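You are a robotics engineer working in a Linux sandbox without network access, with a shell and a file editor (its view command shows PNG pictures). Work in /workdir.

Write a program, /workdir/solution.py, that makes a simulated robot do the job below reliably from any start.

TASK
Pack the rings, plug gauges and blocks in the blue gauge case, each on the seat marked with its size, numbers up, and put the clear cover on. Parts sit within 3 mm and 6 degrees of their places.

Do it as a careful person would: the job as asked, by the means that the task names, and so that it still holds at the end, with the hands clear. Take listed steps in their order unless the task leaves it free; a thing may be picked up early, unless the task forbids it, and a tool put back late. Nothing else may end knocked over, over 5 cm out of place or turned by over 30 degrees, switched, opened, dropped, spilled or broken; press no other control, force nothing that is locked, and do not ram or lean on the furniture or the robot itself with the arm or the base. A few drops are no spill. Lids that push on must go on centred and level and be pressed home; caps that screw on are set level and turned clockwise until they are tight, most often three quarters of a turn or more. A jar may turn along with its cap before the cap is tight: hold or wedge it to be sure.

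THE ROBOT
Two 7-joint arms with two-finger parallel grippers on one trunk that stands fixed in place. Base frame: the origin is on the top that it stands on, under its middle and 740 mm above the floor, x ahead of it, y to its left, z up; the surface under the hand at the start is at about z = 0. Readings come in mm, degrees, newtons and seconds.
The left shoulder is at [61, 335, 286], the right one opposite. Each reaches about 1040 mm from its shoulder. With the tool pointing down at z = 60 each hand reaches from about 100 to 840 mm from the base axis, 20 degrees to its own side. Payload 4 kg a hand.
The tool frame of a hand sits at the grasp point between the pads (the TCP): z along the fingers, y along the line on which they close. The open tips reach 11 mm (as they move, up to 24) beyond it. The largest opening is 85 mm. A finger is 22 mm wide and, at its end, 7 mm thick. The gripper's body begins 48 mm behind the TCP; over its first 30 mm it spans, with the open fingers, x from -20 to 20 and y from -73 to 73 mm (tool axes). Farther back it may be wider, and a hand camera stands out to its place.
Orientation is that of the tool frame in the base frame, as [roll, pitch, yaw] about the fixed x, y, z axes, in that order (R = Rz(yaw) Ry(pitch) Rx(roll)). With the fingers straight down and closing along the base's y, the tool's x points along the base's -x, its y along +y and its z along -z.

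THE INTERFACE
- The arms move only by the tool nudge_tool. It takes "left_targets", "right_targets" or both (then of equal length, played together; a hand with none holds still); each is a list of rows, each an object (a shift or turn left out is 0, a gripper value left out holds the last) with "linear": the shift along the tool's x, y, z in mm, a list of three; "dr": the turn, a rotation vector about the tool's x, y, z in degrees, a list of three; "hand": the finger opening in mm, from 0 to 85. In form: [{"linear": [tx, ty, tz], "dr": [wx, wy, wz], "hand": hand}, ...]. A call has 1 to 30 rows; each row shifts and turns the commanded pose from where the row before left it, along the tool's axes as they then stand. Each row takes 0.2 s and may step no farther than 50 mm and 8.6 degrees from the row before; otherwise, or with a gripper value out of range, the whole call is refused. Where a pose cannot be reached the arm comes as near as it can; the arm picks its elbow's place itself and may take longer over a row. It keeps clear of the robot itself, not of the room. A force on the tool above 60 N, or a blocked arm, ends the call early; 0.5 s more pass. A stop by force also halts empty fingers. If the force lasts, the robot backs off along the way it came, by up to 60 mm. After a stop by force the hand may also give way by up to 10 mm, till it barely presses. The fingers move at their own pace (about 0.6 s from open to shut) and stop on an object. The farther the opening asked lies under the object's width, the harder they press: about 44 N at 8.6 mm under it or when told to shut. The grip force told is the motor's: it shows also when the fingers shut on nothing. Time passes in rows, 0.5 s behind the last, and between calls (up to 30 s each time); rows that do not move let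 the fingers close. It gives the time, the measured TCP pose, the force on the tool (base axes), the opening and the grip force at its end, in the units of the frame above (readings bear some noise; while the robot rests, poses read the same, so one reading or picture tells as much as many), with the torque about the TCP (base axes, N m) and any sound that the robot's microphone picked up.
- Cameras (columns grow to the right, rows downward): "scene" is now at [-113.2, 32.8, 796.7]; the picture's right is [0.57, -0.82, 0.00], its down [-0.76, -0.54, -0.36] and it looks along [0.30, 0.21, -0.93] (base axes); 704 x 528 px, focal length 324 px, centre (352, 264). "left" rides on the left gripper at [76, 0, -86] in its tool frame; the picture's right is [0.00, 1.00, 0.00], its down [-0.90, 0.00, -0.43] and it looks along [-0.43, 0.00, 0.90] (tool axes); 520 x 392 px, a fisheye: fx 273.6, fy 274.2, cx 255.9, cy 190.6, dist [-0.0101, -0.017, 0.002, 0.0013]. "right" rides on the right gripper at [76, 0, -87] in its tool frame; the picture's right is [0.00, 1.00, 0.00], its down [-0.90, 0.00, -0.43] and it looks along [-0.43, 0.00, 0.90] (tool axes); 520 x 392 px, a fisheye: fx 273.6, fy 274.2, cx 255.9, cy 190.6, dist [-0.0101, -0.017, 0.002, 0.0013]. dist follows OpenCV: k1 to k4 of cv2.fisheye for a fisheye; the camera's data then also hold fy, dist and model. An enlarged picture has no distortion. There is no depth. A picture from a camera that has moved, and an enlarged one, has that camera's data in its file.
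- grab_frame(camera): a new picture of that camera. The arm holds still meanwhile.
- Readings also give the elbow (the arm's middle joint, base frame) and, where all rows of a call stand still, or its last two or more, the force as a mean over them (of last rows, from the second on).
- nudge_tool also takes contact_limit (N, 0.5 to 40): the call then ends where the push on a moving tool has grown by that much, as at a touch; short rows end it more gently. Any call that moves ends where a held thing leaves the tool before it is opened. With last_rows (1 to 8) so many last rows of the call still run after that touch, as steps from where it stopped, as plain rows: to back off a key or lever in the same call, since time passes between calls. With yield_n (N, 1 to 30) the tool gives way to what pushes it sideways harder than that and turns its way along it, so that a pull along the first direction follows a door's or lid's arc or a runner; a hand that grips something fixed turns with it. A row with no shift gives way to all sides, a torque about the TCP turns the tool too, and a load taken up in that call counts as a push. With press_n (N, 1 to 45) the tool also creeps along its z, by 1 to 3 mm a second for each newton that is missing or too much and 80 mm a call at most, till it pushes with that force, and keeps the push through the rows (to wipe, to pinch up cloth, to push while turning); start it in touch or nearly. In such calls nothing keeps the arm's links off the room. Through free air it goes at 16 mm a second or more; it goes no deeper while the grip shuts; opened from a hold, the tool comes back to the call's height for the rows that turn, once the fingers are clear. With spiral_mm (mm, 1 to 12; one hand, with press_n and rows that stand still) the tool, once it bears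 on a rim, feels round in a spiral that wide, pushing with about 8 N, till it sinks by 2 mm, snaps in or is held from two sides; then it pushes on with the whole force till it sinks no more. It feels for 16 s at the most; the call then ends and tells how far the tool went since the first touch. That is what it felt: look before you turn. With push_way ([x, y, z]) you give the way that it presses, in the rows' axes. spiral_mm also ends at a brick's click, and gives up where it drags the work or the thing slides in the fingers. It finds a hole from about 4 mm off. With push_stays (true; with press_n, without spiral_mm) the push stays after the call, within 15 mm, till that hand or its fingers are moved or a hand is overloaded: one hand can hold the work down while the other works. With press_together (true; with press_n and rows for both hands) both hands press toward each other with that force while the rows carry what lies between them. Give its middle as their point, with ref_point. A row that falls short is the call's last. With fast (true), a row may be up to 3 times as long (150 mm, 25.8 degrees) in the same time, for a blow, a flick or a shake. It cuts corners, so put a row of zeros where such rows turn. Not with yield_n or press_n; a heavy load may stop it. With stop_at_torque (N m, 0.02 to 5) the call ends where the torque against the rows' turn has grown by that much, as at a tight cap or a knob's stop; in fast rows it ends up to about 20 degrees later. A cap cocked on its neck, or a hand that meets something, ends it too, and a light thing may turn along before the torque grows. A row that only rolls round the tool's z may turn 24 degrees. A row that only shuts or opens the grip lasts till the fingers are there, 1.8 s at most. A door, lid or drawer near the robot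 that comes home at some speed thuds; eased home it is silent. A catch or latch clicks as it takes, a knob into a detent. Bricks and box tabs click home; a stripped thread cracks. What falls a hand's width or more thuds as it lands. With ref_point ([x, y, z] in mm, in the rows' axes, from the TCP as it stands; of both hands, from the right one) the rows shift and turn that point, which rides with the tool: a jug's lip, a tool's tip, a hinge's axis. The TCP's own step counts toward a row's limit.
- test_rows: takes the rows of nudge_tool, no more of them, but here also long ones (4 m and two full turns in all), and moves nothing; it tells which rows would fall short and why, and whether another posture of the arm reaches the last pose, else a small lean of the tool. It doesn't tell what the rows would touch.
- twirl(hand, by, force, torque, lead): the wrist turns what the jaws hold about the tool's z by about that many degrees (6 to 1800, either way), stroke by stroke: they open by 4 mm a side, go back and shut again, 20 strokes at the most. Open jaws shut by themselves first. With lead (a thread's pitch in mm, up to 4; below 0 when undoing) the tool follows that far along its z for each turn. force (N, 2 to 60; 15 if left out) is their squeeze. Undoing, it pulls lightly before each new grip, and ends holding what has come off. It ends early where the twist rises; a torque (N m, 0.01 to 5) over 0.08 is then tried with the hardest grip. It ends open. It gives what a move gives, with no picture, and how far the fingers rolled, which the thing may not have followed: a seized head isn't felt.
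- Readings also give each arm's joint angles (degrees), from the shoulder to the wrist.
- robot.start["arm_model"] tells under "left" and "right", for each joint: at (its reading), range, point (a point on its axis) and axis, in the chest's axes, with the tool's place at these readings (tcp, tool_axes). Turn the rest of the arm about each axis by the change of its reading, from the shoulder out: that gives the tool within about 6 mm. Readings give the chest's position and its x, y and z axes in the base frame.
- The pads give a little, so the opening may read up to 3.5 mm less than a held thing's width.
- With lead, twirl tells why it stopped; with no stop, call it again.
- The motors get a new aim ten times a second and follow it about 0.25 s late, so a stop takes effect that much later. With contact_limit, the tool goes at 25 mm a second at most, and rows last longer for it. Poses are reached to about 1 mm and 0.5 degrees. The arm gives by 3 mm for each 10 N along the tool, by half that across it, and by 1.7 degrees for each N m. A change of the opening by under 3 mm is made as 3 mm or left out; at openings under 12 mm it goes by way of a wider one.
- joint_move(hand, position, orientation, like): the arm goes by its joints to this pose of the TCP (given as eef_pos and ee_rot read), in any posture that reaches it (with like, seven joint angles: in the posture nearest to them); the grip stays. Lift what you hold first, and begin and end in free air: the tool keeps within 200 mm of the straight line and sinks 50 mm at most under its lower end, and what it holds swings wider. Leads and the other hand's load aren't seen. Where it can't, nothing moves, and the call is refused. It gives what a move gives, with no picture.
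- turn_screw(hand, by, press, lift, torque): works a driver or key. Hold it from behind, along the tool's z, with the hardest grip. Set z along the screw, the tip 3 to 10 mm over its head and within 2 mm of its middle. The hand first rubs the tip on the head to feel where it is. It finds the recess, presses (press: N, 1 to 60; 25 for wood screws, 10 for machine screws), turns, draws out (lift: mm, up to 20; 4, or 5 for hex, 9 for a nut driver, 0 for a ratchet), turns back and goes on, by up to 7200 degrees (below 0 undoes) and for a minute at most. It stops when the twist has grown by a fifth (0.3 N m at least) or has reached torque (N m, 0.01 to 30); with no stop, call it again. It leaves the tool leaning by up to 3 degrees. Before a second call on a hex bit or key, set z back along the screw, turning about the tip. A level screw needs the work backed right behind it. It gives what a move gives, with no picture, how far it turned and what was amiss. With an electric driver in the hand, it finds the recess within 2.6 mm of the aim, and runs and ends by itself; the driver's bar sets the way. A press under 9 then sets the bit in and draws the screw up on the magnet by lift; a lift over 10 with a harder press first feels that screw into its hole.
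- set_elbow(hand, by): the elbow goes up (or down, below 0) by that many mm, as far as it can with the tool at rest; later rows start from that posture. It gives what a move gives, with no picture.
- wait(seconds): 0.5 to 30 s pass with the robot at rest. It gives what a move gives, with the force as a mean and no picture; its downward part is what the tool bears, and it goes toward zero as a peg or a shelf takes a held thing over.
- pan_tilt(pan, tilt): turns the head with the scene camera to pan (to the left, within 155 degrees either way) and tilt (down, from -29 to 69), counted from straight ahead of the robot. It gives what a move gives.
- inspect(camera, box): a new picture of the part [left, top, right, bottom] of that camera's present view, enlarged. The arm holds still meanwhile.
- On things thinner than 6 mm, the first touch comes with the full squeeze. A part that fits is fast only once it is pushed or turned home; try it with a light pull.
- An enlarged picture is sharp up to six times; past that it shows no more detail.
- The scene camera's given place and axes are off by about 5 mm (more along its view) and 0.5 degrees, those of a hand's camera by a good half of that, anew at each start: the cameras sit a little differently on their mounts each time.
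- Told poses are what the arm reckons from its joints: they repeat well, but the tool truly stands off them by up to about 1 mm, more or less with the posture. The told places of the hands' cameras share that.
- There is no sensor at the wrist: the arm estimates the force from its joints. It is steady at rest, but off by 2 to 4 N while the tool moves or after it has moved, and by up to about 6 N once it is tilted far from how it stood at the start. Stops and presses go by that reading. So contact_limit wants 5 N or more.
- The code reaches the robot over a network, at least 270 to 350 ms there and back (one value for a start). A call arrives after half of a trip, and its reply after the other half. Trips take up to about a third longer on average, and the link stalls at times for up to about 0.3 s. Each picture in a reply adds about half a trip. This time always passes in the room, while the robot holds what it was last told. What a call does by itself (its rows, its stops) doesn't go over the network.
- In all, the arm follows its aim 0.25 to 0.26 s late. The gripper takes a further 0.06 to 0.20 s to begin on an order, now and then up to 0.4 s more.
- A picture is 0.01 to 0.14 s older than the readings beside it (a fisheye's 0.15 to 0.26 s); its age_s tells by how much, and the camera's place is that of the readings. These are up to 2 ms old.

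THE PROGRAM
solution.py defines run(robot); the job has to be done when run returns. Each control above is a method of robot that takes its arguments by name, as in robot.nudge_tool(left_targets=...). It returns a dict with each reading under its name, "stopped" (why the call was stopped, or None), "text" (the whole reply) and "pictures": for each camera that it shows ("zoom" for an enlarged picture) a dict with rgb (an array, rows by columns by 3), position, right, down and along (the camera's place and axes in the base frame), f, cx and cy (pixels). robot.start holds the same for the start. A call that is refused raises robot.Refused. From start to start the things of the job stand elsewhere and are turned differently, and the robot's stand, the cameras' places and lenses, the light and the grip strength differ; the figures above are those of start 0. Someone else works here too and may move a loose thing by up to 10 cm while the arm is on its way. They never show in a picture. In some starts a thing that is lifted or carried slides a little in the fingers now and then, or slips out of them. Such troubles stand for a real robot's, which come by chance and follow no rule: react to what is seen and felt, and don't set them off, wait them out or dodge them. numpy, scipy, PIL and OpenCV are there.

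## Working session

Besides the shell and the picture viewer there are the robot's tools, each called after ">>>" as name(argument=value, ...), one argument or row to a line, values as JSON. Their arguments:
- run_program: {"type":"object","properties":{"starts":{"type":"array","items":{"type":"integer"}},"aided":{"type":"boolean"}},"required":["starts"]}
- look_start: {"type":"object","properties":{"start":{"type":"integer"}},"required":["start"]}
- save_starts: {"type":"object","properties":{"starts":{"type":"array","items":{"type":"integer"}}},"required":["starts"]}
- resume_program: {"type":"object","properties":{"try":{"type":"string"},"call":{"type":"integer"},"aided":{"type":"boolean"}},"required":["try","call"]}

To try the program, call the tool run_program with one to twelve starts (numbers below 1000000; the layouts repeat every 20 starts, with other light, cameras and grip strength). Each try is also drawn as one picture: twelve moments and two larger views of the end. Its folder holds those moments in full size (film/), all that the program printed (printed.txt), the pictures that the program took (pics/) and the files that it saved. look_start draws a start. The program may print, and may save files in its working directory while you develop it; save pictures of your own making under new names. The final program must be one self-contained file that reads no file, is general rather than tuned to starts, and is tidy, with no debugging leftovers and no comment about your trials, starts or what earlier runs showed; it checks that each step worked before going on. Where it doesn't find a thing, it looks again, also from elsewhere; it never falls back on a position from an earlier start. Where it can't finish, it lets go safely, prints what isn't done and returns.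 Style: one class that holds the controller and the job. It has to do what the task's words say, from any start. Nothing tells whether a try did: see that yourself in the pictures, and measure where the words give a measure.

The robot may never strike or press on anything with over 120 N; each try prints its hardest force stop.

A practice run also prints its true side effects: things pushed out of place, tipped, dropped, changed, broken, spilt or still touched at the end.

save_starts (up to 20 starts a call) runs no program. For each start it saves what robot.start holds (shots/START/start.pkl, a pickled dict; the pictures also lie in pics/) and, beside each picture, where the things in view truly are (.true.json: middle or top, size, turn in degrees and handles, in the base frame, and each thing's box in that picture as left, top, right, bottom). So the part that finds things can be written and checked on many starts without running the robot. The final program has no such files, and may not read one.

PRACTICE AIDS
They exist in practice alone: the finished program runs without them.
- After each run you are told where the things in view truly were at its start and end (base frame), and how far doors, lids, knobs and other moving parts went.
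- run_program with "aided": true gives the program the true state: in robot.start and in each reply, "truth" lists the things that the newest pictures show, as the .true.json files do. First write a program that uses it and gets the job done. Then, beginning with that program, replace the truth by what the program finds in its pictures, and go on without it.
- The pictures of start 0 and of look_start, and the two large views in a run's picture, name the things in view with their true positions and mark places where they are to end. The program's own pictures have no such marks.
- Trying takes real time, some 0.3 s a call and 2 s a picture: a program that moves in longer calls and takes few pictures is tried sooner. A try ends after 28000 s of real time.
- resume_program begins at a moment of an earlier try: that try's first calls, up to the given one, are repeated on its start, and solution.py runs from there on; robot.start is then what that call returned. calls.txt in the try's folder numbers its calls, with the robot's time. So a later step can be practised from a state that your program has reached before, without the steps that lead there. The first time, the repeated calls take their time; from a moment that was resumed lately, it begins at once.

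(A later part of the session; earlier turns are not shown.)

```bash
cd /workdir && cat src/p2_vision.py
```

```text
# ---------------------------------------------------------------- pictures

def view_of(picture, mount, gain):
    """A picture with its camera's model, and with colours balanced on the table (or else by gain)."""
    rgb = picture["rgb"].astype(np.float32)
    some = rgb[::4, ::4].reshape(-1, 3)
    table = some[(some[:, 1] ** 2 > 1.2 * some[:, 0] * some[:, 2]) & (some.min(1) > 45) & (some.argmax(1) > 0)]
    if len(table) > 0.08 * len(some):
        gain = TABLE_COLOUR / np.median(table, 0)
    pose = shift(*picture["position"])
    pose[:3, :3] = Rotation.from_matrix(np.c_[picture["right"], picture["down"], picture["along"]]).as_matrix()
    return Record(rgb=rgb * gain, gain=gain, told=pose, pose=pose @ mount, dist=picture.get("dist"),
                  focal=np.array([picture["f"], picture.get("fy", picture["f"])]),
                  centre=np.array([picture["cx"], picture["cy"]]) - 0.6, tones={},
                  fingers=[], screens=[], lookalikes=[])


def project(view, points):
    x, y, z = ((points - view.pose[:3, 3]) @ view.pose[:3, :3]).T
    if view.dist is None:
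        scale = 1 / np.maximum(z, 1e-3)
    else:
        radius = np.hypot(x, y) + 1e-9
        angle = np.minimum(np.arctan2(radius, z), 1.4)
        scale = angle * np.polyval([*view.dist[::-1], 1], angle ** 2) / radius
    return np.c_[x * scale, y * scale] * view.focal + view.centre


def on_level(view, pixels, z):
    """The points at height z that the pixels show."""
    flat = (np.atleast_2d(pixels) - view.centre) / view.focal
    rays = np.c_[flat, np.ones(len(flat))]
    if view.dist is not None:
        angle = radius = norm(flat, axis=1) + 1e-9
        for _ in range(4):
            angle = radius / np.polyval([*view.dist[::-1], 1], angle ** 2)
        rays = np.c_[flat * (np.sin(angle) / radius)[:, None], np.cos(angle)]
    rays = rays @ view.pose[:3, :3].T
    return view.pose[:3, 3] + rays * ((z - view.pose[2, 3]) / np.minimum(rays[:, 2], -1e-3))[:, None]


def in_frame(view, pixels, margin=3):
    inside = ((pixels > margin) & (pixels < np.array(view.rgb.shape[1::-1]) - 1 - margin)).all(1)
    if view.dist is not None:
        inside &= norm((pixels - view.centre) / view.focal, axis=1) < 0.97
    return inside


def pixel_size(view, point):
    return norm(point - view.pose[:3, 3]) / view.focal[0]


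def sample(image, pixels):
    return map_coordinates(image, [pixels[..., 1], pixels[..., 0]], order=1, mode="nearest")


def tone(view, name):
    """A picture of one value in which a kind of thing is brighter than what lies round it."""
    if name not in view.tones:
        red, green, blue = cv2.split(view.rgb)
        image = {"red": lambda: red - np.maximum(green, 45), "grey": lambda: red - 0.8 * green,
                 "blue": lambda: blue - green, "dark": lambda: 0.75 * red - np.maximum(green, blue),
                 "dull": lambda: 0.92 * red - np.maximum(green, blue),
                 "pale": lambda: np.minimum(red, blue), "print": lambda: np.minimum(red, green)}[name]()
        view.tones[name] = cv2.GaussianBlur(image, (0, 0), 0.6)
    return view.tones[name]


def colour_mask(view, kind):
    red, green, blue = cv2.split(cv2.GaussianBlur(view.rgb, (0, 0), 0.7))
    brightest = np.maximum(np.maximum(red, green), blue)
    if kind == "table":
        return (red < 0.92 * green) & (red > 0.65 * green) & (blue < 0.95 * green)
    if kind == "plug":
        return (red > 1.4 * green) & (green < 1.25 * blue + 6) & (red > 45)
    if kind == "case":
        return (blue > 1.2 * green) & (blue > 1.5 * red)
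    if kind in ("ring", "cover"):
        return (brightest < np.where(red > 0.89 * green, 112, 66)) & (blue < 1.25 * red + 4) & (red < 1.25 * blue + 4)
    return (red > 0.915 * green) & (red < 1.15 * green) & (abs(blue - green) < 0.13 * green) & (green > 85)


def patch(view, pose, half_x, half_y, step, name):
    """A tone on the pose's xy plane round its origin, and the plane's coordinates of those values."""
    x, y = np.meshgrid(np.arange(-half_x, half_x + 1e-6, step), np.arange(-half_y, half_y + 1e-6, step))
    pixels = project(view, apply(pose, np.c_[x.ravel(), y.ravel(), np.zeros(x.size)]))
    return sample(tone(view, name), pixels).reshape(x.shape), x, y


def glyphs(view, pose, half_x, half_y, radius=np.inf):
    """White print round the pose's origin, brought to a standard size and turn; None if there is none."""
    values, x, y = patch(view, pose, half_x, half_y, half_x / 80, "print")
    within = np.hypot(x, y) < radius
    ground, peak = np.percentile(values[within], [30, 97])
    if peak - ground < 30:
        return None
    ink = np.clip((values - ground) / (peak - ground) - 0.25, 0, 0.6) * within
    spots = np.argwhere(ink > 0)[:, ::-1]
    weights = ink[ink > 0]
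    spreads, axes = np.linalg.eigh(np.cov(spots.T, aweights=weights))
    along = axes[:, 1]
    u, v = np.meshgrid(np.linspace(-2.1, 2.1, 72), np.linspace(-2.3, 2.3, 28))
    grid = (np.average(spots, 0, weights) + u[..., None] * along * np.sqrt(spreads[1])
            + v[..., None] * [-along[1], along[0]] * np.sqrt(spreads[0]))
    text = cv2.GaussianBlur(sample(ink, grid), (0, 0), 1.2)
    return (text - text.mean()) / norm(text - text.mean())


# ---------------------------------------------------------------- fitting shapes to pictures
# A mark is a row: a point of the thing (3), a direction in the picture (2), how far along that
# direction the point was seen (1) and a weight (1), which is 0 if it was sought and not found.

def seek(view, image, points, pixels, normals, reach, least, ridge=0.0):
    """Marks where the image falls off along the normals, or where it has a ridge of that half width."""
    wing = max(1.5, 2 * np.max(ridge))
    steps = np.arange(-np.ceil(reach + wing), np.ceil(reach + wing) + 0.1, 0.5)

    def line(offset):
        along = steps + np.reshape(offset, (-1, 1))
        return sample(image, pixels[:, None] + along[..., None] * normals[:, None])

    if np.any(ridge):
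        strength = gaussian_filter1d(line(0) - np.maximum(line(-2 * ridge), line(2 * ridge)), 1.5, axis=1)
    else:
        strength = line(-1.2) - line(1.2)
    peaks = (strength >= np.roll(strength, 1, 1)) & (strength >= np.roll(strength, -1, 1)) & (abs(steps) <= reach)
    liking = np.where(peaks, np.minimum(strength, 4 * least) + 0.1 * strength, 0) * np.exp(-(steps / reach) ** 2)
    rows, best = np.arange(len(points)), liking.argmax(1).clip(1, len(steps) - 2)
    before, top, after = (strength[rows, best + k] for k in (-1, 0, 1))
    found = steps[best] + 0.25 * np.clip((after - before) / np.maximum(2 * top - before - after, 1e-6), -1, 1)
    return np.c_[points, normals, (pixels * normals).sum(1) + found, (top > least) & peaks[rows, best]]


def in_sight(view, points, grow=0.0, margin=3):
    """Which of the points the view shows, with its own fingers taken as so much thicker."""
    screens = placed(np.eye(4), view.fingers, grow) + view.screens
    return in_frame(view, project(view, points), margin) & ~hidden(view.pose[:3, 3], points, screens)


def seen_against(view, points, solids):
    eye = view.pose[:3, 3]
    return hidden(eye, eye + 4 * (points - eye), placed(np.eye(4), solids, 1.5))


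def outline_marks(view, thing, pose, reach):
    """Marks along the silhouette of the thing's outline."""
    corners = outline_of(thing.kind, thing.size)
    rays = unit(apply(pose, corners) - view.pose[:3, 3])
    ahead = unit(rays.mean(0))
    right = unit(np.cross(view.pose[:3, 1], ahead))
    flat = rays @ np.c_[right, np.cross(ahead, right)] / np.maximum(rays @ ahead, 0.02)[:, None]
    order = cv2.convexHull(np.float32(flat * 1000), returnPoints=False).ravel()
    loop = corners[np.r_[order, order[0]]]
    length = np.r_[0, np.cumsum(norm(np.diff(loop, axis=0), axis=1))]
    stations = (np.arange(90) + 0.5) * length[-1] / 90
    points, onward = (np.stack([np.interp(stations + d, length, axis) for axis in loop.T], 1) for d in (0, 0.05))
    world = apply(pose, points)
    bright = (thing.kind == "plug") & (abs(points[:, 2] - 45) > 16.4)  # a plug's ends stand out even against the fingers
    shown = in_sight(view, world, -1) & (bright | ~seen_against(view, world, view.fingers))
    shown &= ~seen_against(view, world, view.lookalikes)
    points, onward = points[shown], onward[shown]
    pixels = project(view, apply(pose, points))
    tangents = unit(project(view, apply(pose, onward)) - pixels)
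    name, least = {"plug": ("red", 14), "ring": ("dark", 7), "cover": ("dark", 7), "case": ("blue", 12),
                   "stand": ("pale", 10), "block": ("grey", 4)}[thing.kind]
    return seek(view, tone(view, name), points, pixels, tangents[:, ::-1] * [1, -1], reach, least)


def rim_marks(view, pose, reach):
    """Marks along the pale band round the cover's foot."""
    corners = rectangle(112.9, 92.9, 4.5)
    shares = np.linspace(0.06, 0.94, 24)[:, None]
    points = np.vstack([a + shares * (b - a) for a, b in zip(corners, np.roll(corners, 1, 0))])
    ways = np.repeat(unit(np.roll(corners, 1, 0) - corners), len(shares), 0)
    shown = in_sight(view, apply(pose, points), grow=4)
    points, ways = points[shown], ways[shown]
    if not len(points):
        return np.zeros((0, 7))
    world = apply(pose, points)
    pixels = project(view, world)
    normals = unit(project(view, apply(pose, points + ways)) - pixels)[:, ::-1] * [1, -1]
    half_width = np.maximum(1, 2.2 * view.focal[0] / norm(world - view.pose[:3, 3], axis=1))
    return seek(view, tone(view, "pale"), points, pixels, normals, reach, 4, half_width)


def label_marks(view, pose):
    """Two marks for the centre of each seat's marking that is wholly in sight."""
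    marks = []
    for x, y, half in LABELS.values():
        label = pose @ shift(x, y, LABEL_TOP)
        border = np.vstack([rectangle(half + 1, 6, 0), rectangle(half / 2, 6, 0), rectangle(0, 6, 0)])
        if not in_sight(view, apply(label, border), grow=1.5).all() or pixel_size(view, point_of(label)) > 1.3:
            continue
        for _ in range(3):
            values, u, v = patch(view, label, half + 2.5, 7, 0.25, "print")
            ink = np.clip(values - np.percentile(values, 25) - 15, 0, None) + 1e-6
            label = label @ shift(np.average(u, weights=ink), np.average(v, weights=ink))
        spread = np.sqrt(np.average(u ** 2, weights=ink)) / half
        edge = np.r_[ink[0], ink[-1], ink[:, 0], ink[:, -1]].max() / ink.max()
        if ink.max() > 50 and edge < 0.25 and 0.44 < spread < 0.6:
            column, row = project(view, point_of(label)[None])[0]
            marks += [[x, y, LABEL_TOP, 1, 0, column, 8], [x, y, LABEL_TOP, 0, 1, row, 8]]
    return np.reshape(marks, (-1, 7))


def face_marks(view, thing, pose, reach):
    """Marks round a ring's face; seen from near, its wall mirrors what it stands on or hangs over."""
    points, outward = (circle(RING_OUTSIDE[thing.size] / 2 - inset, 15.6, 72) for inset in (0.3, 0.2))
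    shown = in_sight(view, apply(pose, points), -1) & ~seen_against(view, apply(pose, points), view.fingers + view.lookalikes)
    pixels = project(view, apply(pose, points[shown]))
    normals = unit(project(view, apply(pose, outward[shown])) - pixels)
    return seek(view, tone(view, "dull"), points[shown], pixels, normals, reach, 3)


def marks_of(view, thing, pose, reach):
    if thing.kind == "ring" and pixel_size(view, pose[:3, 3]) < 0.56:
        return face_marks(view, thing, pose, reach)
    marks = outline_marks(view, thing, pose, reach)
    if thing.kind == "cover":
        marks[:, 6] *= 0.1
        return np.vstack([marks, rim_marks(view, pose, reach)])
    if thing.kind == "case" and reach * pixel_size(view, pose[:3, 3]) < 3.5:
        return np.vstack([marks, label_marks(view, pose)])
    return marks


def misses(view, marks, pose):
    return (project(view, apply(pose, marks[:, :3])) * marks[:, 3:5]).sum(1) - marks[:, 5]


def fit(views, thing, spread, reach, axes=np.eye(4)):
    """The thing moved so that it matches the views, with the share of its marks that agree as its score.

    spread tells how far it may shift along and turn about the given axes, and reach how far off it may be."""
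    middle = middle_of(thing)
    pivot = shift(*middle)
    pivot[:3, :3] = axes[:3, :3]
    start, prior, change = inv(pivot) @ thing.pose, 1 / np.square(spread), np.zeros(6)
    sizes = [pixel_size(view, middle) for view in views]

    def errors(values):
        pose = pivot @ screw(values) @ start
        return np.concatenate([misses(view, m, pose) for view, m in zip(views, marks)])

    for share in (1, 0.6, 0.3, 0.15, 0):
        reaches = [max(2.5, share * reach / size) for size in sizes]
        marks = [marks_of(view, thing, pivot @ screw(change) @ start, r) for view, r in zip(views, reaches)]
        weights = np.concatenate([m[:, 6] for m in marks])
        soft = np.concatenate([np.full(len(m), r / 4) for m, r in zip(marks, reaches)])
        error = errors(change)
        rates = np.stack([(errors(change + 0.01 * step) - error) / 0.01 for step in np.eye(6)], 1)
        for _ in range(4):
            weighted = rates.T * weights / (1 + (error / soft) ** 2)
            step = np.linalg.solve(weighted @ rates + np.diag(prior), weighted @ error + prior * change)
            change, error = change - step, error - rates @ step
    slack = max(0.35, 0.006 * np.ptp(outline_of(thing.kind, thing.size)))
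    tolerance = np.concatenate([np.full(len(m), max(0.8, slack / size)) for m, size in zip(marks, sizes)])
    agreeing = (weights > 0) / (1 + (error / tolerance) ** 4)
    return changed(thing, pose=pivot @ screw(change) @ start, marks=marks, seen=len(error),
                   score=agreeing.sum() / max(len(error), 25))
```

```bash
cd /workdir && cat src/p3_find.py src/p4_plan.py
```

```text
# ---------------------------------------------------------------- finding things in a picture

def filled(view, pixels):
    """A mask of the convex hull of the pixels."""
    mask = np.zeros(view.rgb.shape[:2], np.uint8)
    return cv2.fillConvexPoly(mask, cv2.convexHull(np.int32(np.clip(pixels, -3000, 3000).round())), 1) > 0


def patches(mask, least):
    """The pixels of each connected patch of the mask that has more than so many."""
    mask = cv2.morphologyEx(np.uint8(mask), cv2.MORPH_OPEN, np.ones((2, 2)))
    _, labels, stats, _ = cv2.connectedComponentsWithStats(mask)
    return [np.argwhere(labels == k)[:, ::-1] for k in np.flatnonzero(stats[:, cv2.CC_STAT_AREA] > least) if k]


def open_ground(view):
    """A mask of the pixels that show the green table, or things on it, with no part of the robot in the way."""
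    rows, columns = view.rgb.shape[:2]
    pixels = np.stack(np.meshgrid(np.arange(1.5, columns, 4), np.arange(1.5, rows, 4)), -1)
    points = on_level(view, pixels.reshape(-1, 2), 30)
    free = in_work_area(points) & in_frame(view, pixels.reshape(-1, 2), 0)
    free[free] = ~hidden(view.pose[:3, 3], points[free], placed(np.eye(4), view.fingers, 2) + view.screens)
    free = cv2.resize(np.uint8(free.reshape(pixels.shape[:2])), (columns, rows), interpolation=cv2.INTER_NEAREST) > 0
    table = patches((colour_mask(view, "table") | colour_mask(view, "case")) & free, 0.01 * free.size)
    return free & filled(view, np.vstack(table)) if table else free & False


def silhouette(view, thing):
    return project(view, apply(thing.pose, outline_of(thing.kind, thing.size)))


def guesses(view, kind, pixels, level):
    """Things that, resting at that level, might show as this patch."""
    rise = {"plug": 44, "ring": 10, "block": 19, "stand": 21, "cover": 92, "case": 34}[kind]
    points = on_level(view, pixels[::1 + len(pixels) // 1500], level + rise)[:, :2]
    middle, (length, width), angle = cv2.minAreaRect(np.float32(points))
    if width > length:
        length, width, angle = width, length, angle + 90
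    pose = shift(*middle, level) @ turn(z=angle)
    if kind == "plug":
        tops = on_level(view, pixels, level + HEIGHT["plug"])[:, :2]
        outward = unit(tops.mean(0) - view.pose[:2, 3])
        brim = tops.mean(0) + outward * ((tops - tops.mean(0)) @ outward).max()
        lying = shift(*on_level(view, pixels.mean(0), level + 9)[0]) @ turn(z=angle) @ turn(y=90) @ shift(z=-44)
        found = [(size, shift(*brim - outward * grip_width(kind, size) / 2, level)) for size in (None, 20)]
        found += [(None, lying), (20, lying)] if length > 30 else []
    elif kind == "ring":
        found = [(size, shift(*middle, level)) for size, outside in RING_OUTSIDE.items() if outside > width - 12]
    elif kind == "block":
        found = [(size, pose) for size in (40, 55)]
    elif kind == "case":
        found = [(None, pose @ turn(z=quarter)) for quarter in (0, 90)]
    else:
        spare = {"stand": 210, "cover": 70}[kind] - length
        found = [(None, pose @ shift(x=x)) for x in ((-spare / 2, spare / 2) if spare > 12 else (0,))]
    return [Record(kind=kind, size=size, pose=pose, packed=False, setbacks=0) for size, pose in found]


def settle(view, thing, reach):
    """The thing slid and turned on what it rests on, till it matches the view."""
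    spins = thing.kind not in ("plug", "ring") or lean(thing.pose) > 45
    depth = LOCKED if thing.kind in PARTS else view.accuracy * norm(view.pose[:3, 3] - thing.pose[:3, 3])
    seen = fit([view], thing, [reach, reach, depth, LOCKED, LOCKED, 8 if spins else LOCKED], reach)
    seen.pose[2, 3] = thing.pose[2, 3]
    return seen


def explain(view, ground, kinds, pixels, platforms, seated):
    """The thing of one of these kinds that best accounts for the patch, or None.

    It rests on the table or on one of the platforms (flat solids), or it is one of the seated ones."""
    middle, shape = pixels.mean(0), filled(view, pixels) & ground
    size = pixel_size(view, on_level(view, middle, 30)[0])
    tops = [(solid, solid.pose[2, 3] + solid.half[2]) for solid in platforms]
    raised = [top for solid, top in tops if clearance(on_level(view, middle, top + 10), [solid])[0] < 12]
    best, best_merit = None, 0.35
    for kind in kinds:
        if not PATCH_AREA[kind][0] < len(pixels) * size ** 2 < PATCH_AREA[kind][1]:
            continue
        levels = [0] + (raised if kind in PARTS else [])
        candidates = [guess for level in levels for guess in guesses(view, kind, pixels, level)]
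        candidates += [t for t in seated if t.kind == kind and norm(silhouette(view, t).mean(0) - middle) * size < 15]
        for guess in candidates:
            thing = settle(view, guess, 9 if kind in PARTS else 16)
            drawn = filled(view, silhouette(view, thing)) & ground
            merit = thing.score * min(1, (drawn & shape).sum() / (drawn | shape).sum() + 0.25)
            if guess.packed:
                possible, merit = apart(thing.pose, guess.pose)[0] < 1.5 + 3 * size, merit + 0.15
            else:
                possible = kind not in PARTS or clearance(thing.pose[None, :3, 3] + [0, 0, 8], platforms + TRUNK)[0] > 0
                merit -= 0.12 * (lean(thing.pose) > 45) + 0.05 * (thing.pose[2, 3] > 13)
            if possible and merit > best_merit:
                best, best_merit = thing, merit
    return best if best and best.score > LEAST_SCORE[best.kind] and best.seen >= LEAST_MARKS[best.kind] else None


def without(mask, view, things):
    """The mask less what these things cover."""
    for thing in things:
        if in_frame(view, project(view, middle_of(thing)[None]), -60)[0]:
            whole = thing.kind in PARTS
            points = surface(solids_of(thing.kind, thing.size)) if whole else outline_of(thing.kind, thing.size)
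            mask = mask & (cv2.dilate(np.uint8(filled(view, project(view, apply(thing.pose, points)))), np.ones((7, 7))) == 0)
    return mask


def sightings(view, families, platforms, known, seated):
    """The things that the view shows, but for the known ones; a family is some kinds of one colour."""
    ground, found = open_ground(view), []
    for kinds in families:
        mask = without(colour_mask(view, kinds[0]) & ground, view, [t for t in known if t.kind in kinds])
        for pixels in sorted(patches(mask, 12), key=len, reverse=True):
            thing = mask[pixels[:, 1], pixels[:, 0]].mean() > 0.5 and explain(view, ground, kinds, pixels, platforms, seated)
            if thing:
                found.append(thing)
                mask = without(mask, view, [thing])
    return found


def is_gone(view, thing, others):
    """Whether the view shows the thing's place, and nothing of its colour there but the others."""
    corners = apply(thing.pose, outline_of(thing.kind, thing.size))
    size = pixel_size(view, corners.mean(0))
    if size > 2 or in_sight(view, corners, grow=3).mean() < 0.9:
        return False
    shape = filled(view, project(view, corners))
    around = cv2.distanceTransform(np.uint8(~shape), cv2.DIST_L2, 3) <= thing.doubt / size
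    return without(colour_mask(view, thing.kind) & around, view, others).sum() < 0.15 * shape.sum()


def right_way_round(view, case):
    """The case, or the case turned by half a turn: whichever has bright posts where its posts belong."""
    posts = [(x, y, POST_TOP) for (kind, _), (x, y, _) in SEATS.items() if kind == "ring"]
    poses = [case.pose, case.pose @ turn(z=180)]
    return changed(case, pose=max(poses, key=lambda p: sample(tone(view, "print"), project(view, apply(p, posts))).sum()))


def camera_mount(views, cases):
    """How a hand's camera truly sits, and the case's pose, from the case as fitted to several views."""
    start = shift(*np.mean([case.pose[:2, 3] for case in cases], 0)) @ turn(z=heading(cases[0].pose))
    marks = [case.marks[0][case.marks[0][:, 6] > 1] for case in cases]
    spread = np.r_[5, 5, 8, 0.5, 0.5, 0.5, 20, 20, 5, np.full(3 * len(views), 0.35)]

    def solution(values):
        return screw(values[:6]), shift(*values[6:8]) @ start @ turn(z=values[8])

    def errors(values):
        mount, pose = solution(values)
        offsets = values[9:].reshape(-1, 3)
        return np.concatenate([misses(changed(view, pose=shift(*offset) @ view.told @ mount), m, pose) / 0.25
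                               for view, offset, m in zip(views, offsets, marks)] + [values / spread])

    return solution(least_squares(errors, np.zeros(len(spread)), loss="soft_l1", f_scale=2).x)


# ---------------------------------------------------------------- grips and what they cost

def shapes(things, margin=1.0):
    """The solids of the things, widened by that share of the doubt about their places."""
    return [s for t in things for s in placed(t.pose, solids_of(t.kind, t.size), margin * t.doubt * np.array([1, 1, 0]))]


def likenesses(kind, pose):
    """The poses in which a thing of that kind is the same as in this one."""
    round_thing = kind in ("plug", "ring") and lean(pose) < 45
    return np.array([pose @ turn(z=angle) for angle in range(0, 360, 15 if round_thing else 180)])


def grips(thing):
    """Ways to hold the thing, the plainest first: each has the tool's pose in the thing's frame."""
    line, floor = GRIP_LINE[thing.kind]
    found = []
    for tilt in (0, 15, -15, 30, -30, 45, -45, 60, -60):
        for yaw in (0, 90) if thing.kind == "block" else (0,):
            width = thing.size if yaw else grip_width(thing.kind, thing.size)
            sine, cosine = abs(np.sin(np.radians(tilt))), np.cos(np.radians(tilt))
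            depth = min(23, (line - floor - 11 * sine) / cosine)
            tips = shift(z=line) @ pointing_down(yaw, tilt) @ shift(z=depth)
            poses = np.array([pose for pose in likenesses(thing.kind, thing.pose) if lean(pose @ tips) > 117])
            if not len(poses):
                continue
            lowest = apply(poses[0] @ tips, rectangle(11, width / 2 + 7, 0))[:, 2].min()
            ground = min(apply(thing.pose, surface(solids_of(thing.kind, thing.size)))[:, 2].min(), thing.pose[2, 3])
            back = max(0, ground + 1.5 - lowest) / -(poses[0] @ tips)[2, 2]
            steepest = max(abs(tilt), 180 - lean(poses[0] @ tips))
            found.append(Record(pose=tips @ shift(z=-fingertip(width) - back), width=width, poses=poses,
                                cost=(steepest / 32) ** 2 + steepest / 50 + 0.4 * bool(yaw)))
    return sorted(found, key=lambda grip: grip.cost)


def crowding(gaps, least, ample):
    """A cost that grows as the gaps shrink from ample to least, and is infinite below that."""
    return np.where(gaps < least, np.inf, 3 * np.clip((ample - gaps) / (ample - least), 0, 1) ** 2)


def hand_cost(tools, opening, obstacles, ground):
    """For each way (a row of tool poses), how close the hand comes to things; its tips may skim the ground."""
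    fingers = apply(tools, finger_points(round(opening)))
    gaps = np.minimum(clearance(fingers, obstacles, 15).min((1, 2)),
                      clearance(apply(tools, WRIST_POINTS), obstacles + ground, 21).min((1, 2)) - 6)
    return np.where(clearance(fingers, ground, 5).min((1, 2)) > 0.5, crowding(gaps, 2.5, 14), np.inf)


def arm_cost(arm, tools, obstacles):
    """For each way, the cost of the arm's best posture from its first pose to its last, and the last joint angles."""
    swivels = (0, 50, -50)
    first, reached = (np.concatenate(parts) for parts in zip(*(posture(arm, tools[:, 0], s) for s in swivels)))
    last, reached_last = inverse(arm, np.tile(tools[:, -1], (len(swivels), 1, 1)), first, 5)
    cost = np.where(reached & reached_last, np.maximum(strain(arm, first), strain(arm, last)), np.inf)
    for joints in (first, last):
        _, points, _ = forward(arm, joints)
        shares = np.linspace(0, 1, 7)[:, None]
        bones = np.concatenate([points[:, a, None] + shares * (points[:, b] - points[:, a])[:, None]
                                for a, b in ((2, 3), (3, 5), (5, 6))], 1)
        cost = cost + 0.5 * crowding(clearance(bones, obstacles, 90).min(1) - 46, 6, 40)
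    cost = (cost + abs(first[:, 2]) / 60).reshape(len(swivels), -1)
    best = cost.argmin(0), np.arange(len(tools))
    return cost[best], last.reshape(len(swivels), -1, 7)[best]
```

```bash
cd /workdir && sed -n 1,420p src/p5_job.py
```

```text
class GaugePacker:
    """Moves the arms, keeps track of the things on the table and does the job.

    A step that does not work out raises RuntimeError; the job then takes stock and tries again."""

    def __init__(self, robot):
        self.robot, self.readings = robot, robot.start
        self.arms = {hand: arm_of(robot.start, hand) for hand in HANDS}
        self.aims = {hand: self.tool(hand) for hand in HANDS}
        self.gains = dict.fromkeys(HANDS + ("scene",), np.ones(3, np.float32))
        self.lenses = {hand: view_of(robot.start["pictures"][hand], np.eye(4), 1) for hand in HANDS}
        for hand, lens in self.lenses.items():
            lens.pose = inv(self.tool(hand)) @ lens.told
        self.mounts = {}  # for each calibrated camera, how it sits off its told pose
        self.numbers = {}  # for each plug size, its marking on the case
        self.hand = None  # the hand at work, while the other is parked
        self.things, self.current, self.load, self.barred = [], None, None, []
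        self.unseen = np.zeros((0, 3))

    # ------------------------------------------------------------ readings and plain moves

    def call(self, name, **arguments):
        reply = getattr(self.robot, name)(**arguments)
        if "left_eef_pos" in reply:
            self.readings = reply
        return reply

    def tool(self, hand=None):
        hand = hand or self.hand
        pose = shift(*self.readings[hand + "_eef_pos"])
        pose[:3, :3] = Rotation.from_euler("xyz", self.readings[hand + "_ee_rot"], degrees=True).as_matrix()
        return pose

    def joints(self, hand=None):
        return np.array(self.readings[(hand or self.hand) + "_joint angles"], float)

    def opening(self):
        return self.readings[self.hand + "_grip_width"]

    def is_near(self, hand, pose):
        distance, angle = apart(self.aims[hand], pose)
        return distance < 30 and angle < 10

    def play(self, poses, opening=None, **options):
        """Steps the working hand through the poses, and tells whether it got to the last."""
        rows = rows_of(self.aims[self.hand], poses, opening)
        for first in range(0, len(rows), 30):
            reply = self.call("nudge_tool", **{self.hand + "_targets": rows[first:first + 30]}, **options)
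            if reply["stopped"]:
                break
        distance, angle = apart(self.tool(), poses[-1])
        on_aim = distance < 2 and angle < 1.2 and not reply["stopped"]
        self.aims[self.hand] = poses[-1] if on_aim else self.tool()
        if self.load and self.opening() < self.load.width - 5:
            raise RuntimeError(f"the {self.load.thing.kind} slipped out of the fingers")
        return distance < 6 and angle < 3 and not reply["stopped"]

    def glide(self, poses, opening=None, step=45):
        """Goes through free air in straight lines, pausing at sharp corners and at the end."""
        corners = [self.aims[self.hand]] + list(poses)
        steps = []
        for before, corner, after in zip(corners, corners[1:], corners[2:] + [None]):
            steps += steps_along(before, [corner], step, 8.3)
            if after is None or unit((corner - before)[:3, 3]) @ unit((after - corner)[:3, 3]) < 0.6:
                steps.append(corner)
        if self.play(steps, opening):
            return
        if self.readings["stopped"] or apart(self.tool(), poses[-1])[0] > 15 or not self.play([poses[-1]] * 2):
            raise RuntimeError(f"the {self.hand} hand did not get there ({self.readings['stopped'] or 'out of reach'})")

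    def feel(self, pose, limit, step=5):
        """Goes slowly to the pose, or till the hand meets something; tells whether it got there."""
        return self.play(steps_along(self.aims[self.hand], [pose], step, 1), contact_limit=limit)

    def set_fingers(self, opening):
        self.play([self.aims[self.hand]], opening)

    def verdict(self, hand, poses, opening):
        rows = rows_of(self.aims[hand], list(poses), opening)
        try:
            return self.call("test_rows", **{hand + "_targets": rows})["text"]
        except self.robot.Refused as refusal:
            return str(refusal)

    def can_follow(self, poses, opening):
        return "every row is in reach" in self.verdict(self.hand, poses, opening)

    def can_reach(self, hand, pose, opening):
        """Asks the robot whether some posture reaches the pose, and remembers it if none does."""
        verdict = self.verdict(hand, [pose], opening)
        if "every row is in reach" in verdict or "another posture of the arm reaches" in verdict:
            return True
        self.barred.append((hand, pose))
        return False

    # ------------------------------------------------------------ travel

    def obstacles(self, *leave_out):
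        return TRUNK + shapes(t for t in self.things if not among(t, leave_out))

    def cargo(self, opening):
        """Points on the hand and on what it holds, in the tool's frame."""
        points = [finger_points(round(opening)), WRIST_POINTS]
        if self.load:
            points.append(apply(self.load.pose, surface(solids_of(self.load.thing.kind, self.load.thing.size))))
        return np.vstack(points)

    def routes(self, goal, joints, opening):
        """Ways to the goal that clear everything, the lowest first; they swing the way the joints would."""
        start, now, cargo = self.aims[self.hand], self.joints(), self.cargo(opening)
        obstacles = self.obstacles() + [TABLE]

        def bottom(pose):
            return apply(pose, cargo)[:, 2].min()

        def gap(poses):
            return clearance(apply(np.array(poses), cargo), obstacles, 20).min()

        shares = np.linspace(0, 1, int(abs(joints - now).max() / 24) + 2)
        swing = [start, *forward(self.arms[self.hand], now + shares[:, None] * (joints - now))[0][1:-1], goal]
        needed = min(13, 0.85 * gap([start, goal]))
        distance, angle = apart(start, goal)
        if distance < 70 and angle < 20 and gap(steps_along(start, [goal], 15, 5)) > needed:
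            yield [goal]
        if lean(np.array(swing)).min() < 110:
            return
        for floor in (76, 97, 120, 170, 250):
            for bulge in (0, 130):
                heights = np.maximum(floor, bottom(start) + shares * (bottom(goal) - bottom(start)))
                route = [shift(bulge * np.sin(np.pi * share), 0, height - bottom(pose)) @ pose
                         for pose, share, height in zip(swing, shares, heights)]
                route = route[int(heights[0] < bottom(start) + 0.01):] + [goal] * int(heights[-1] > bottom(goal) + 0.01)
                if gap(steps_along(start, route, 25, 12)) > needed:
                    yield route

    def travel(self, goal, joints, opening=None, onward=()):
        """Brings the hand to the goal, in a posture from which it can go on through the onward poses."""
        widest = max(opening or 0, self.opening())
        for _, route in zip(range(2), self.routes(goal, joints, widest)):
            if self.can_follow(route + list(onward), opening):
                self.glide(route, opening)
                return True
        return self.swing_over(goal, joints, opening, onward)

    def swing_over(self, goal, joints, opening, onward):
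        """Travels by the joints, well above everything."""
        cargo = self.cargo(max(opening or 0, self.opening()))
        rise, high = (shift(z=max(0, 175 - apply(pose, cargo)[:, 2].min())) @ pose for pose in (self.aims[self.hand], goal))
        ways = steps_along(self.aims[self.hand], [rise], 20, 9) + steps_along(goal, [high], 20, 9)
        if clearance(apply(np.array(ways), cargo), self.obstacles(), 20).min() < 2 or not self.can_follow([rise], None):
            return False
        self.glide([rise])
        try:
            self.call("joint_move", hand=self.hand, position=high[:3, 3].tolist(), like=joints.tolist(),
                      orientation=Rotation.from_matrix(high[:3, :3]).as_euler("xyz", degrees=True).tolist())
        except self.robot.Refused:
            return False
        self.aims[self.hand] = self.tool()
        if not self.can_follow([goal, *onward], opening):
            return False
        self.glide([goal], opening)
        return True

    def park(self):
        """Takes the working hand out to its own side, where it looks down at that end of the table."""
        side = SIDE[self.hand]
        for x, y, z in ((400, 580, 320), (330, 620, 380)):
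            goal = shift(x, side * y, z) @ pointing_down(side * 140, 0)
            if self.travel(goal, posture(self.arms[self.hand], goal[None], 0)[0][0], None if self.load else 85):
                self.hand = None
                return
        raise RuntimeError(f"the {self.hand} arm found no way aside")

    def use(self, hand):
        if self.hand not in (None, hand):
            self.park()
        self.hand = hand

    # ------------------------------------------------------------ looking

    def look(self, camera=None, window=None):
        """A view of that camera or of the working hand's, enlarged if a window is given."""
        camera = camera or self.hand
        if window is None:
            picture = self.call("grab_frame", camera=camera)["pictures"][camera]
        else:
            picture = self.call("inspect", camera=camera, box=[int(edge) for edge in window])["pictures"]["zoom"]
        view = view_of(picture, self.mounts.get(camera, np.eye(4)), self.gains[camera])
        self.gains[camera] = view.gain
        view.accuracy = 0.016 if camera == "scene" else 0.006 if camera in self.mounts else 0.035
        view.screens = placed(np.eye(4), TRUNK, 4)
        for hand in HANDS:
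            if hand == camera:
                view.fingers = placed(self.tool(hand), finger_solids(self.readings[hand + "_grip_width"]))
                view.screens += links(self.arms[hand], self.joints(hand))[:1]
            else:
                view.screens += links(self.arms[hand], self.joints(hand))
        return view

    def close_up(self, points):
        """An enlarged view of these points by the working hand's camera."""
        lens = self.lenses[self.hand]
        pixels = project(changed(lens, pose=self.tool() @ lens.pose @ self.mounts.get(self.hand, np.eye(4))), points)
        limits = np.array(lens.rgb.shape[1::-1])
        half = np.clip(np.ptp(pixels, axis=0).max() / 2 + 12, 42, limits.min() / 2 - 1)
        middle = np.clip((pixels.min(0) + pixels.max(0)) / 2, half, limits - half)
        return self.look(window=np.r_[middle - half, middle + half])

    def all_of(self, kind, packed=None):
        return [t for t in self.things if t.kind == kind and packed in (None, t.packed)]

    def case(self):
        return self.all_of("case")[0]

    def move_case(self, pose, doubt):
        """Notes where the case stands, and with it the parts in it."""
        case, pose = self.case(), shift(*pose[:2, 3]) @ turn(z=heading(pose))
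        for thing in [t for t in self.things if t.packed]:
            thing.pose = pose @ inv(case.pose) @ thing.pose
        case.pose, case.doubt = pose, doubt

    def platforms(self):
        return [s for s in shapes(self.all_of("case") + self.all_of("stand"), 0) if not s.round]

    def forget(self, thing):
        self.things = [t for t in self.things if t is not thing]

    def take_stock(self, view):
        """Brings the list of things up to date with what the view shows."""
        packed, loose = [t for t in self.things if t.packed], [t for t in self.things if not t.packed]
        seated = [Record(kind=kind, size=size, pose=case.pose @ shift(*SEATS[kind, size]), packed=True, setbacks=0)
                  for case in self.all_of("case") for kind in PARTS for size in self.free_sizes(kind)]
        shown = []
        sure = any(case.doubt < 2 for case in self.all_of("case"))
        for new in sightings(view, FAMILIES[sure:], self.platforms(), packed, seated):
            new.doubt = min(20, view.accuracy * norm(new.pose[:3, 3] - view.pose[:3, 3]) * max(1, 64 / new.seen) ** 2)
            new = right_way_round(view, new) if new.kind == "case" else new
            shown.append(self.merge(new, [t for t in loose if t.kind == new.kind and not among(t, shown)]))
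        for thing in loose:
            if thing.kind not in ("case", "stand") and not among(thing, shown):
                blinds = shapes([t for t in packed + self.all_of("case") + self.all_of("stand") if t.kind != "cover"], 0)
                if is_gone(changed(view, screens=view.screens + blinds), thing, shown):
                    self.forget(thing)
        blinds = changed(view, screens=placed(np.eye(4), view.screens, 22))
        sharp = norm(self.unseen - view.pose[:3, 3], axis=1) / view.focal[0] < 2.2
        self.unseen = self.unseen[~(sharp & in_sight(blinds, self.unseen, grow=8, margin=25))]

    def merge(self, new, twins):
        """Enters a sighting, as one of the twins if it is near enough; gives the entry."""
        old = min(twins, key=lambda t: norm(middle_of(t) - middle_of(new)), default=None)
        moved = old is None or norm(middle_of(old) - middle_of(new)) > old.doubt + new.doubt + 10
        if old is None or (moved and new.kind in PARTS):
            self.things.append(new)
            return new
        if new.kind == "case" and new.doubt < old.doubt:
            self.move_case(new.pose, new.doubt)
        elif new.kind != "case" and (new.doubt < 1.5 * old.doubt or new.packed or (moved and new.kind == "cover")):
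            if new.kind != "plug" or new.packed or grip_width("plug", old.size) != grip_width("plug", new.size):
                old.size = new.size
            old.pose, old.doubt, old.packed = new.pose, new.doubt, new.packed
        return old

    def survey(self):
        """Looks over the whole table with the head camera, with both arms out of the way."""
        for hand in HANDS if not self.things else filter(None, [self.hand]):
            self.hand = hand
            self.park()
        x, y = np.meshgrid(np.arange(WORK_AREA[0] + 40, WORK_AREA[1], 40), np.arange(40 - WORK_AREA[2], WORK_AREA[2], 40))
        cells = np.c_[x.ravel(), y.ravel(), np.full(x.size, 15.0)]
        self.unseen = cells[clearance(cells, TRUNK) > 10]
        self.call("pan_tilt", pan=0, tilt=69)
        whole = self.look("scene")
        for y in (0, 330, -330):
            corners = project(whole, rectangle(400, 330, 0) + [270, y, 0])
            limits = whole.rgb.shape[1::-1]
            self.take_stock(self.look("scene", np.r_[corners.min(0).clip(0, limits), corners.max(0).clip(0, limits)]))
        for hand in HANDS:
            if not self.all_of("cover"):
                self.take_stock(self.look(hand))

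    def vantage(self, point, distance, hands=HANDS, shun=()):
        """Brings a hand's camera to look at the point, not turned like the shunned poses; tells whether it did."""
        tools = np.array([shift(*point) @ pointing_down(yaw, tilt) @ shift(z=-distance)
                          for tilt in (0, 20, -20, 40, -40, 55) for yaw in range(0, 360, 20)])
        base = ((180 - lean(tools)) / 30) ** 2 + hand_cost(tools[:, None], 85, self.obstacles(), [TABLE])
        for pose in shun:
            base += 8 * np.exp(-(norm(rotation_vector(inv(pose) @ tools), axis=1) / 55) ** 2)
        screens = placed(np.eye(4), TRUNK, 10)
        base += [np.inf if hidden(point_of(tool, 76, 0, -86), point[None], screens)[0] else 0 for tool in tools]
        options = []
        for hand in hands:
            costs, joints = self.reach_cost(hand, tools[:, None], self.obstacles())
            options += zip(base + costs + self.effort(hand, joints), [hand] * len(tools), tools, joints)
        for cost, hand, tool, joints in sorted(options, key=lambda option: option[0])[:5]:
            if np.isfinite(cost):
                self.use(hand)
                if self.travel(tool, joints, 85):
                    return True
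                self.barred.append((hand, tool))
        return False

    def search(self, found, near):
        """Looks at the places that no picture has shown yet, nearest first, till found() is true."""
        for _ in range(12):
            if found() or not len(self.unseen):
                break
            spot = self.unseen[norm(self.unseen[:, :2] - near, axis=1).argmin()]
            self.unseen = self.unseen[norm(self.unseen - spot, axis=1) > 45]
            if self.vantage(spot, 230):
                self.take_stock(self.look())
        return found()

    def calibrate(self):
        """Finds how the working hand's camera sits, from three views of the case."""
        views, cases, tools = [], [], []
        while len(views) < 3:
            if len(tools) > 5 or not self.vantage(point_of(self.case().pose, z=INSERT_TOP), 190, [self.hand], tools):
                raise RuntimeError(f"the {self.hand} camera got no good views of the case")
            tools.append(self.tool())
            view = self.look()
            case = fit([self.view_for(self.case(), view)], self.case(), [20, 20, 8, 1, 1, 4], 25)
            if (case.marks[0][:, 6] > 1).sum() >= 8:
                views.append(view)
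                cases.append(case)
                self.learn_numbers(case.pose)
        self.mounts[self.hand], pose = camera_mount(views, cases)
        self.move_case(pose, 0.5)
        for view in views:
            self.take_stock(changed(view, pose=view.told @ self.mounts[self.hand], accuracy=0.006))

    def view_for(self, thing, view):
        """The view, knowing which parts hide this thing or blend with it."""
        others = [t for t in self.things if t.kind in PARTS and t is not thing]
        if self.load and self.load.thing.kind in PARTS and self.load.thing is not thing:
            others.append(changed(self.load.thing, pose=self.tool() @ self.load.pose, doubt=2))
        posts = shapes([thing], 0)[2:] if thing.kind == "case" else []
        return changed(view, screens=view.screens + shapes(others, 0.5) + posts,
                       lookalikes=shapes([t for t in others if t.kind == thing.kind], 0.5))

    def learn_numbers(self, case_pose):
        """Keeps the markings of the plugs' seats, to compare the plugs' own numbers with."""
        labels = {size: case_pose @ shift(x, y, LABEL_TOP) for (kind, size), (x, y, _) in LABELS.items()
                  if kind == "plug" and size not in self.numbers}
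        if labels:
            borders = {size: apply(pose, rectangle(15, 7.5, 0)) for size, pose in labels.items()}
            view = self.view_for(self.case(), self.close_up(np.vstack(list(borders.values()))))
            for size, pose in labels.items():
                text = glyphs(view, pose, 15, 7.5) if in_sight(view, borders[size], grow=2).all() else None
                if text is not None:
                    self.numbers[size] = text

    def read_number(self, plug):
        """The size that is printed on the plug, or None if it cannot be told."""
        view = self.close_up(apply(plug.pose, outline_of("plug", plug.size)))
        sharp = max((settle(view, changed(plug, size=size), 4) for size in (None, 20)), key=lambda t: t.score)
        radius = grip_width("plug", sharp.size) / 2 - 0.8
        text = glyphs(view, sharp.pose @ shift(z=HEIGHT["plug"]), radius, radius, radius)
        if text is None or len(self.numbers) < 4:
            return None
        likeness = {size: max((text * model).sum(), (text[::-1, ::-1] * model).sum()) for size, model in self.numbers.items()}
        second, best = sorted(likeness, key=likeness.get)[-2:]
        return best if likeness[best] > 0.7 and likeness[best] - likeness[second] > 0.03 else None

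    # ------------------------------------------------------------ planning

    def free_sizes(self, kind):
        return [size for part, size in SEATS if part == kind and all(t.size != size for t in self.all_of(kind, True))]

    def seat_of(self, thing):
        if thing.kind == "cover":
            return self.case().pose @ shift(z=BASE_TOP)
        sizes = self.free_sizes(thing.kind)
        return self.case().pose @ shift(*SEATS[thing.kind, thing.size if thing.size in sizes else sizes[0]])

    def free_spot(self, thing):
        """A clear place on the table that both arms reach with ease."""
        x, y = np.meshgrid(np.arange(220, 580, 20), np.arange(-260, 261, 20))
        spots = np.c_[x.ravel(), y.ravel(), np.full(x.size, 10.0)]
        room = clearance(spots, self.obstacles(thing), 190 if thing.kind == "cover" else 90)
        return shift(*spots[(room - 0.08 * norm(spots[:, :2] - [390, 0], axis=1)).argmax(), :2])

    def effort(self, hand, joints):
        """A small cost for the time that it takes to get that arm into these postures."""
        return abs(joints - self.joints(hand)).max(1) / 250 + 1.5 * (self.hand not in (None, hand)) + (hand not in self.mounts)

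    def reach_cost(self, hand, ways, obstacles):
        costs, joints = arm_cost(self.arms[hand], ways, obstacles)
        for other, pose in self.barred:
            if other == hand:
                alike = norm(rotation_vector(inv(pose) @ ways[:, 0]), axis=1) < 12
                costs[alike & (norm(ways[:, 0, :3, 3] - pose[:3, 3], axis=1) < 20)] = np.inf
        return costs, joints

    def surroundings(self, thing, pose):
        """What the hand has to avoid while the thing rests at that pose, and what the thing rests on."""
        under = [t for t in self.all_of("case") + self.all_of("stand")
                 if pose[2, 3] > 13 and clearance(pose[None, :3, 3], shapes([t], 0))[0] < 12]
        posts = [s for s in shapes(under, 0) if s.round and norm((s.pose - pose)[:2, 3]) > 5 and thing.kind != "cover"]
        return self.obstacles(thing, *under) + posts, [TABLE] + [s for s in shapes(under, 0) if not s.round]

    def pick_options(self, thing, grip):
        """For each hand: the cost of each way to take the thing with this grip, with the joints and the opening."""
        obstacles, ground = self.surroundings(thing, thing.pose)
        tools = grip.poses @ grip.pose
        ways = tools[:, None] @ np.array([shift(z=-d) for d in (0, 20, CLOSE_BY, 90, STAND_OFF)])
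        openings = grip.width + np.array([18, 9])
        costs = np.array([hand_cost(ways, opening, obstacles, ground) for opening in openings]) + [[0], [0.7]]
        lifts = shift(z=10) @ ways[:, :4] @ inv(grip.pose)
        gaps = clearance(apply(lifts, surface(solids_of(thing.kind, thing.size))), obstacles, 15).min((1, 2))
        resting = clearance(apply(thing.pose, surface(solids_of(thing.kind, thing.size))), obstacles, 15).min()
        common = costs.min(0) + np.where(gaps < min(4, resting - 1), np.inf, 0)
        options = {}
        for hand in HANDS:
            reach, joints = self.reach_cost(hand, ways, obstacles)
            there = np.array([self.is_near(hand, pose) for pose in ways[:, -1]])
            options[hand] = common + reach + np.where(there, 0, 0.8 + self.effort(hand, joints)), joints, openings[costs.argmin(0)]
        return options
```

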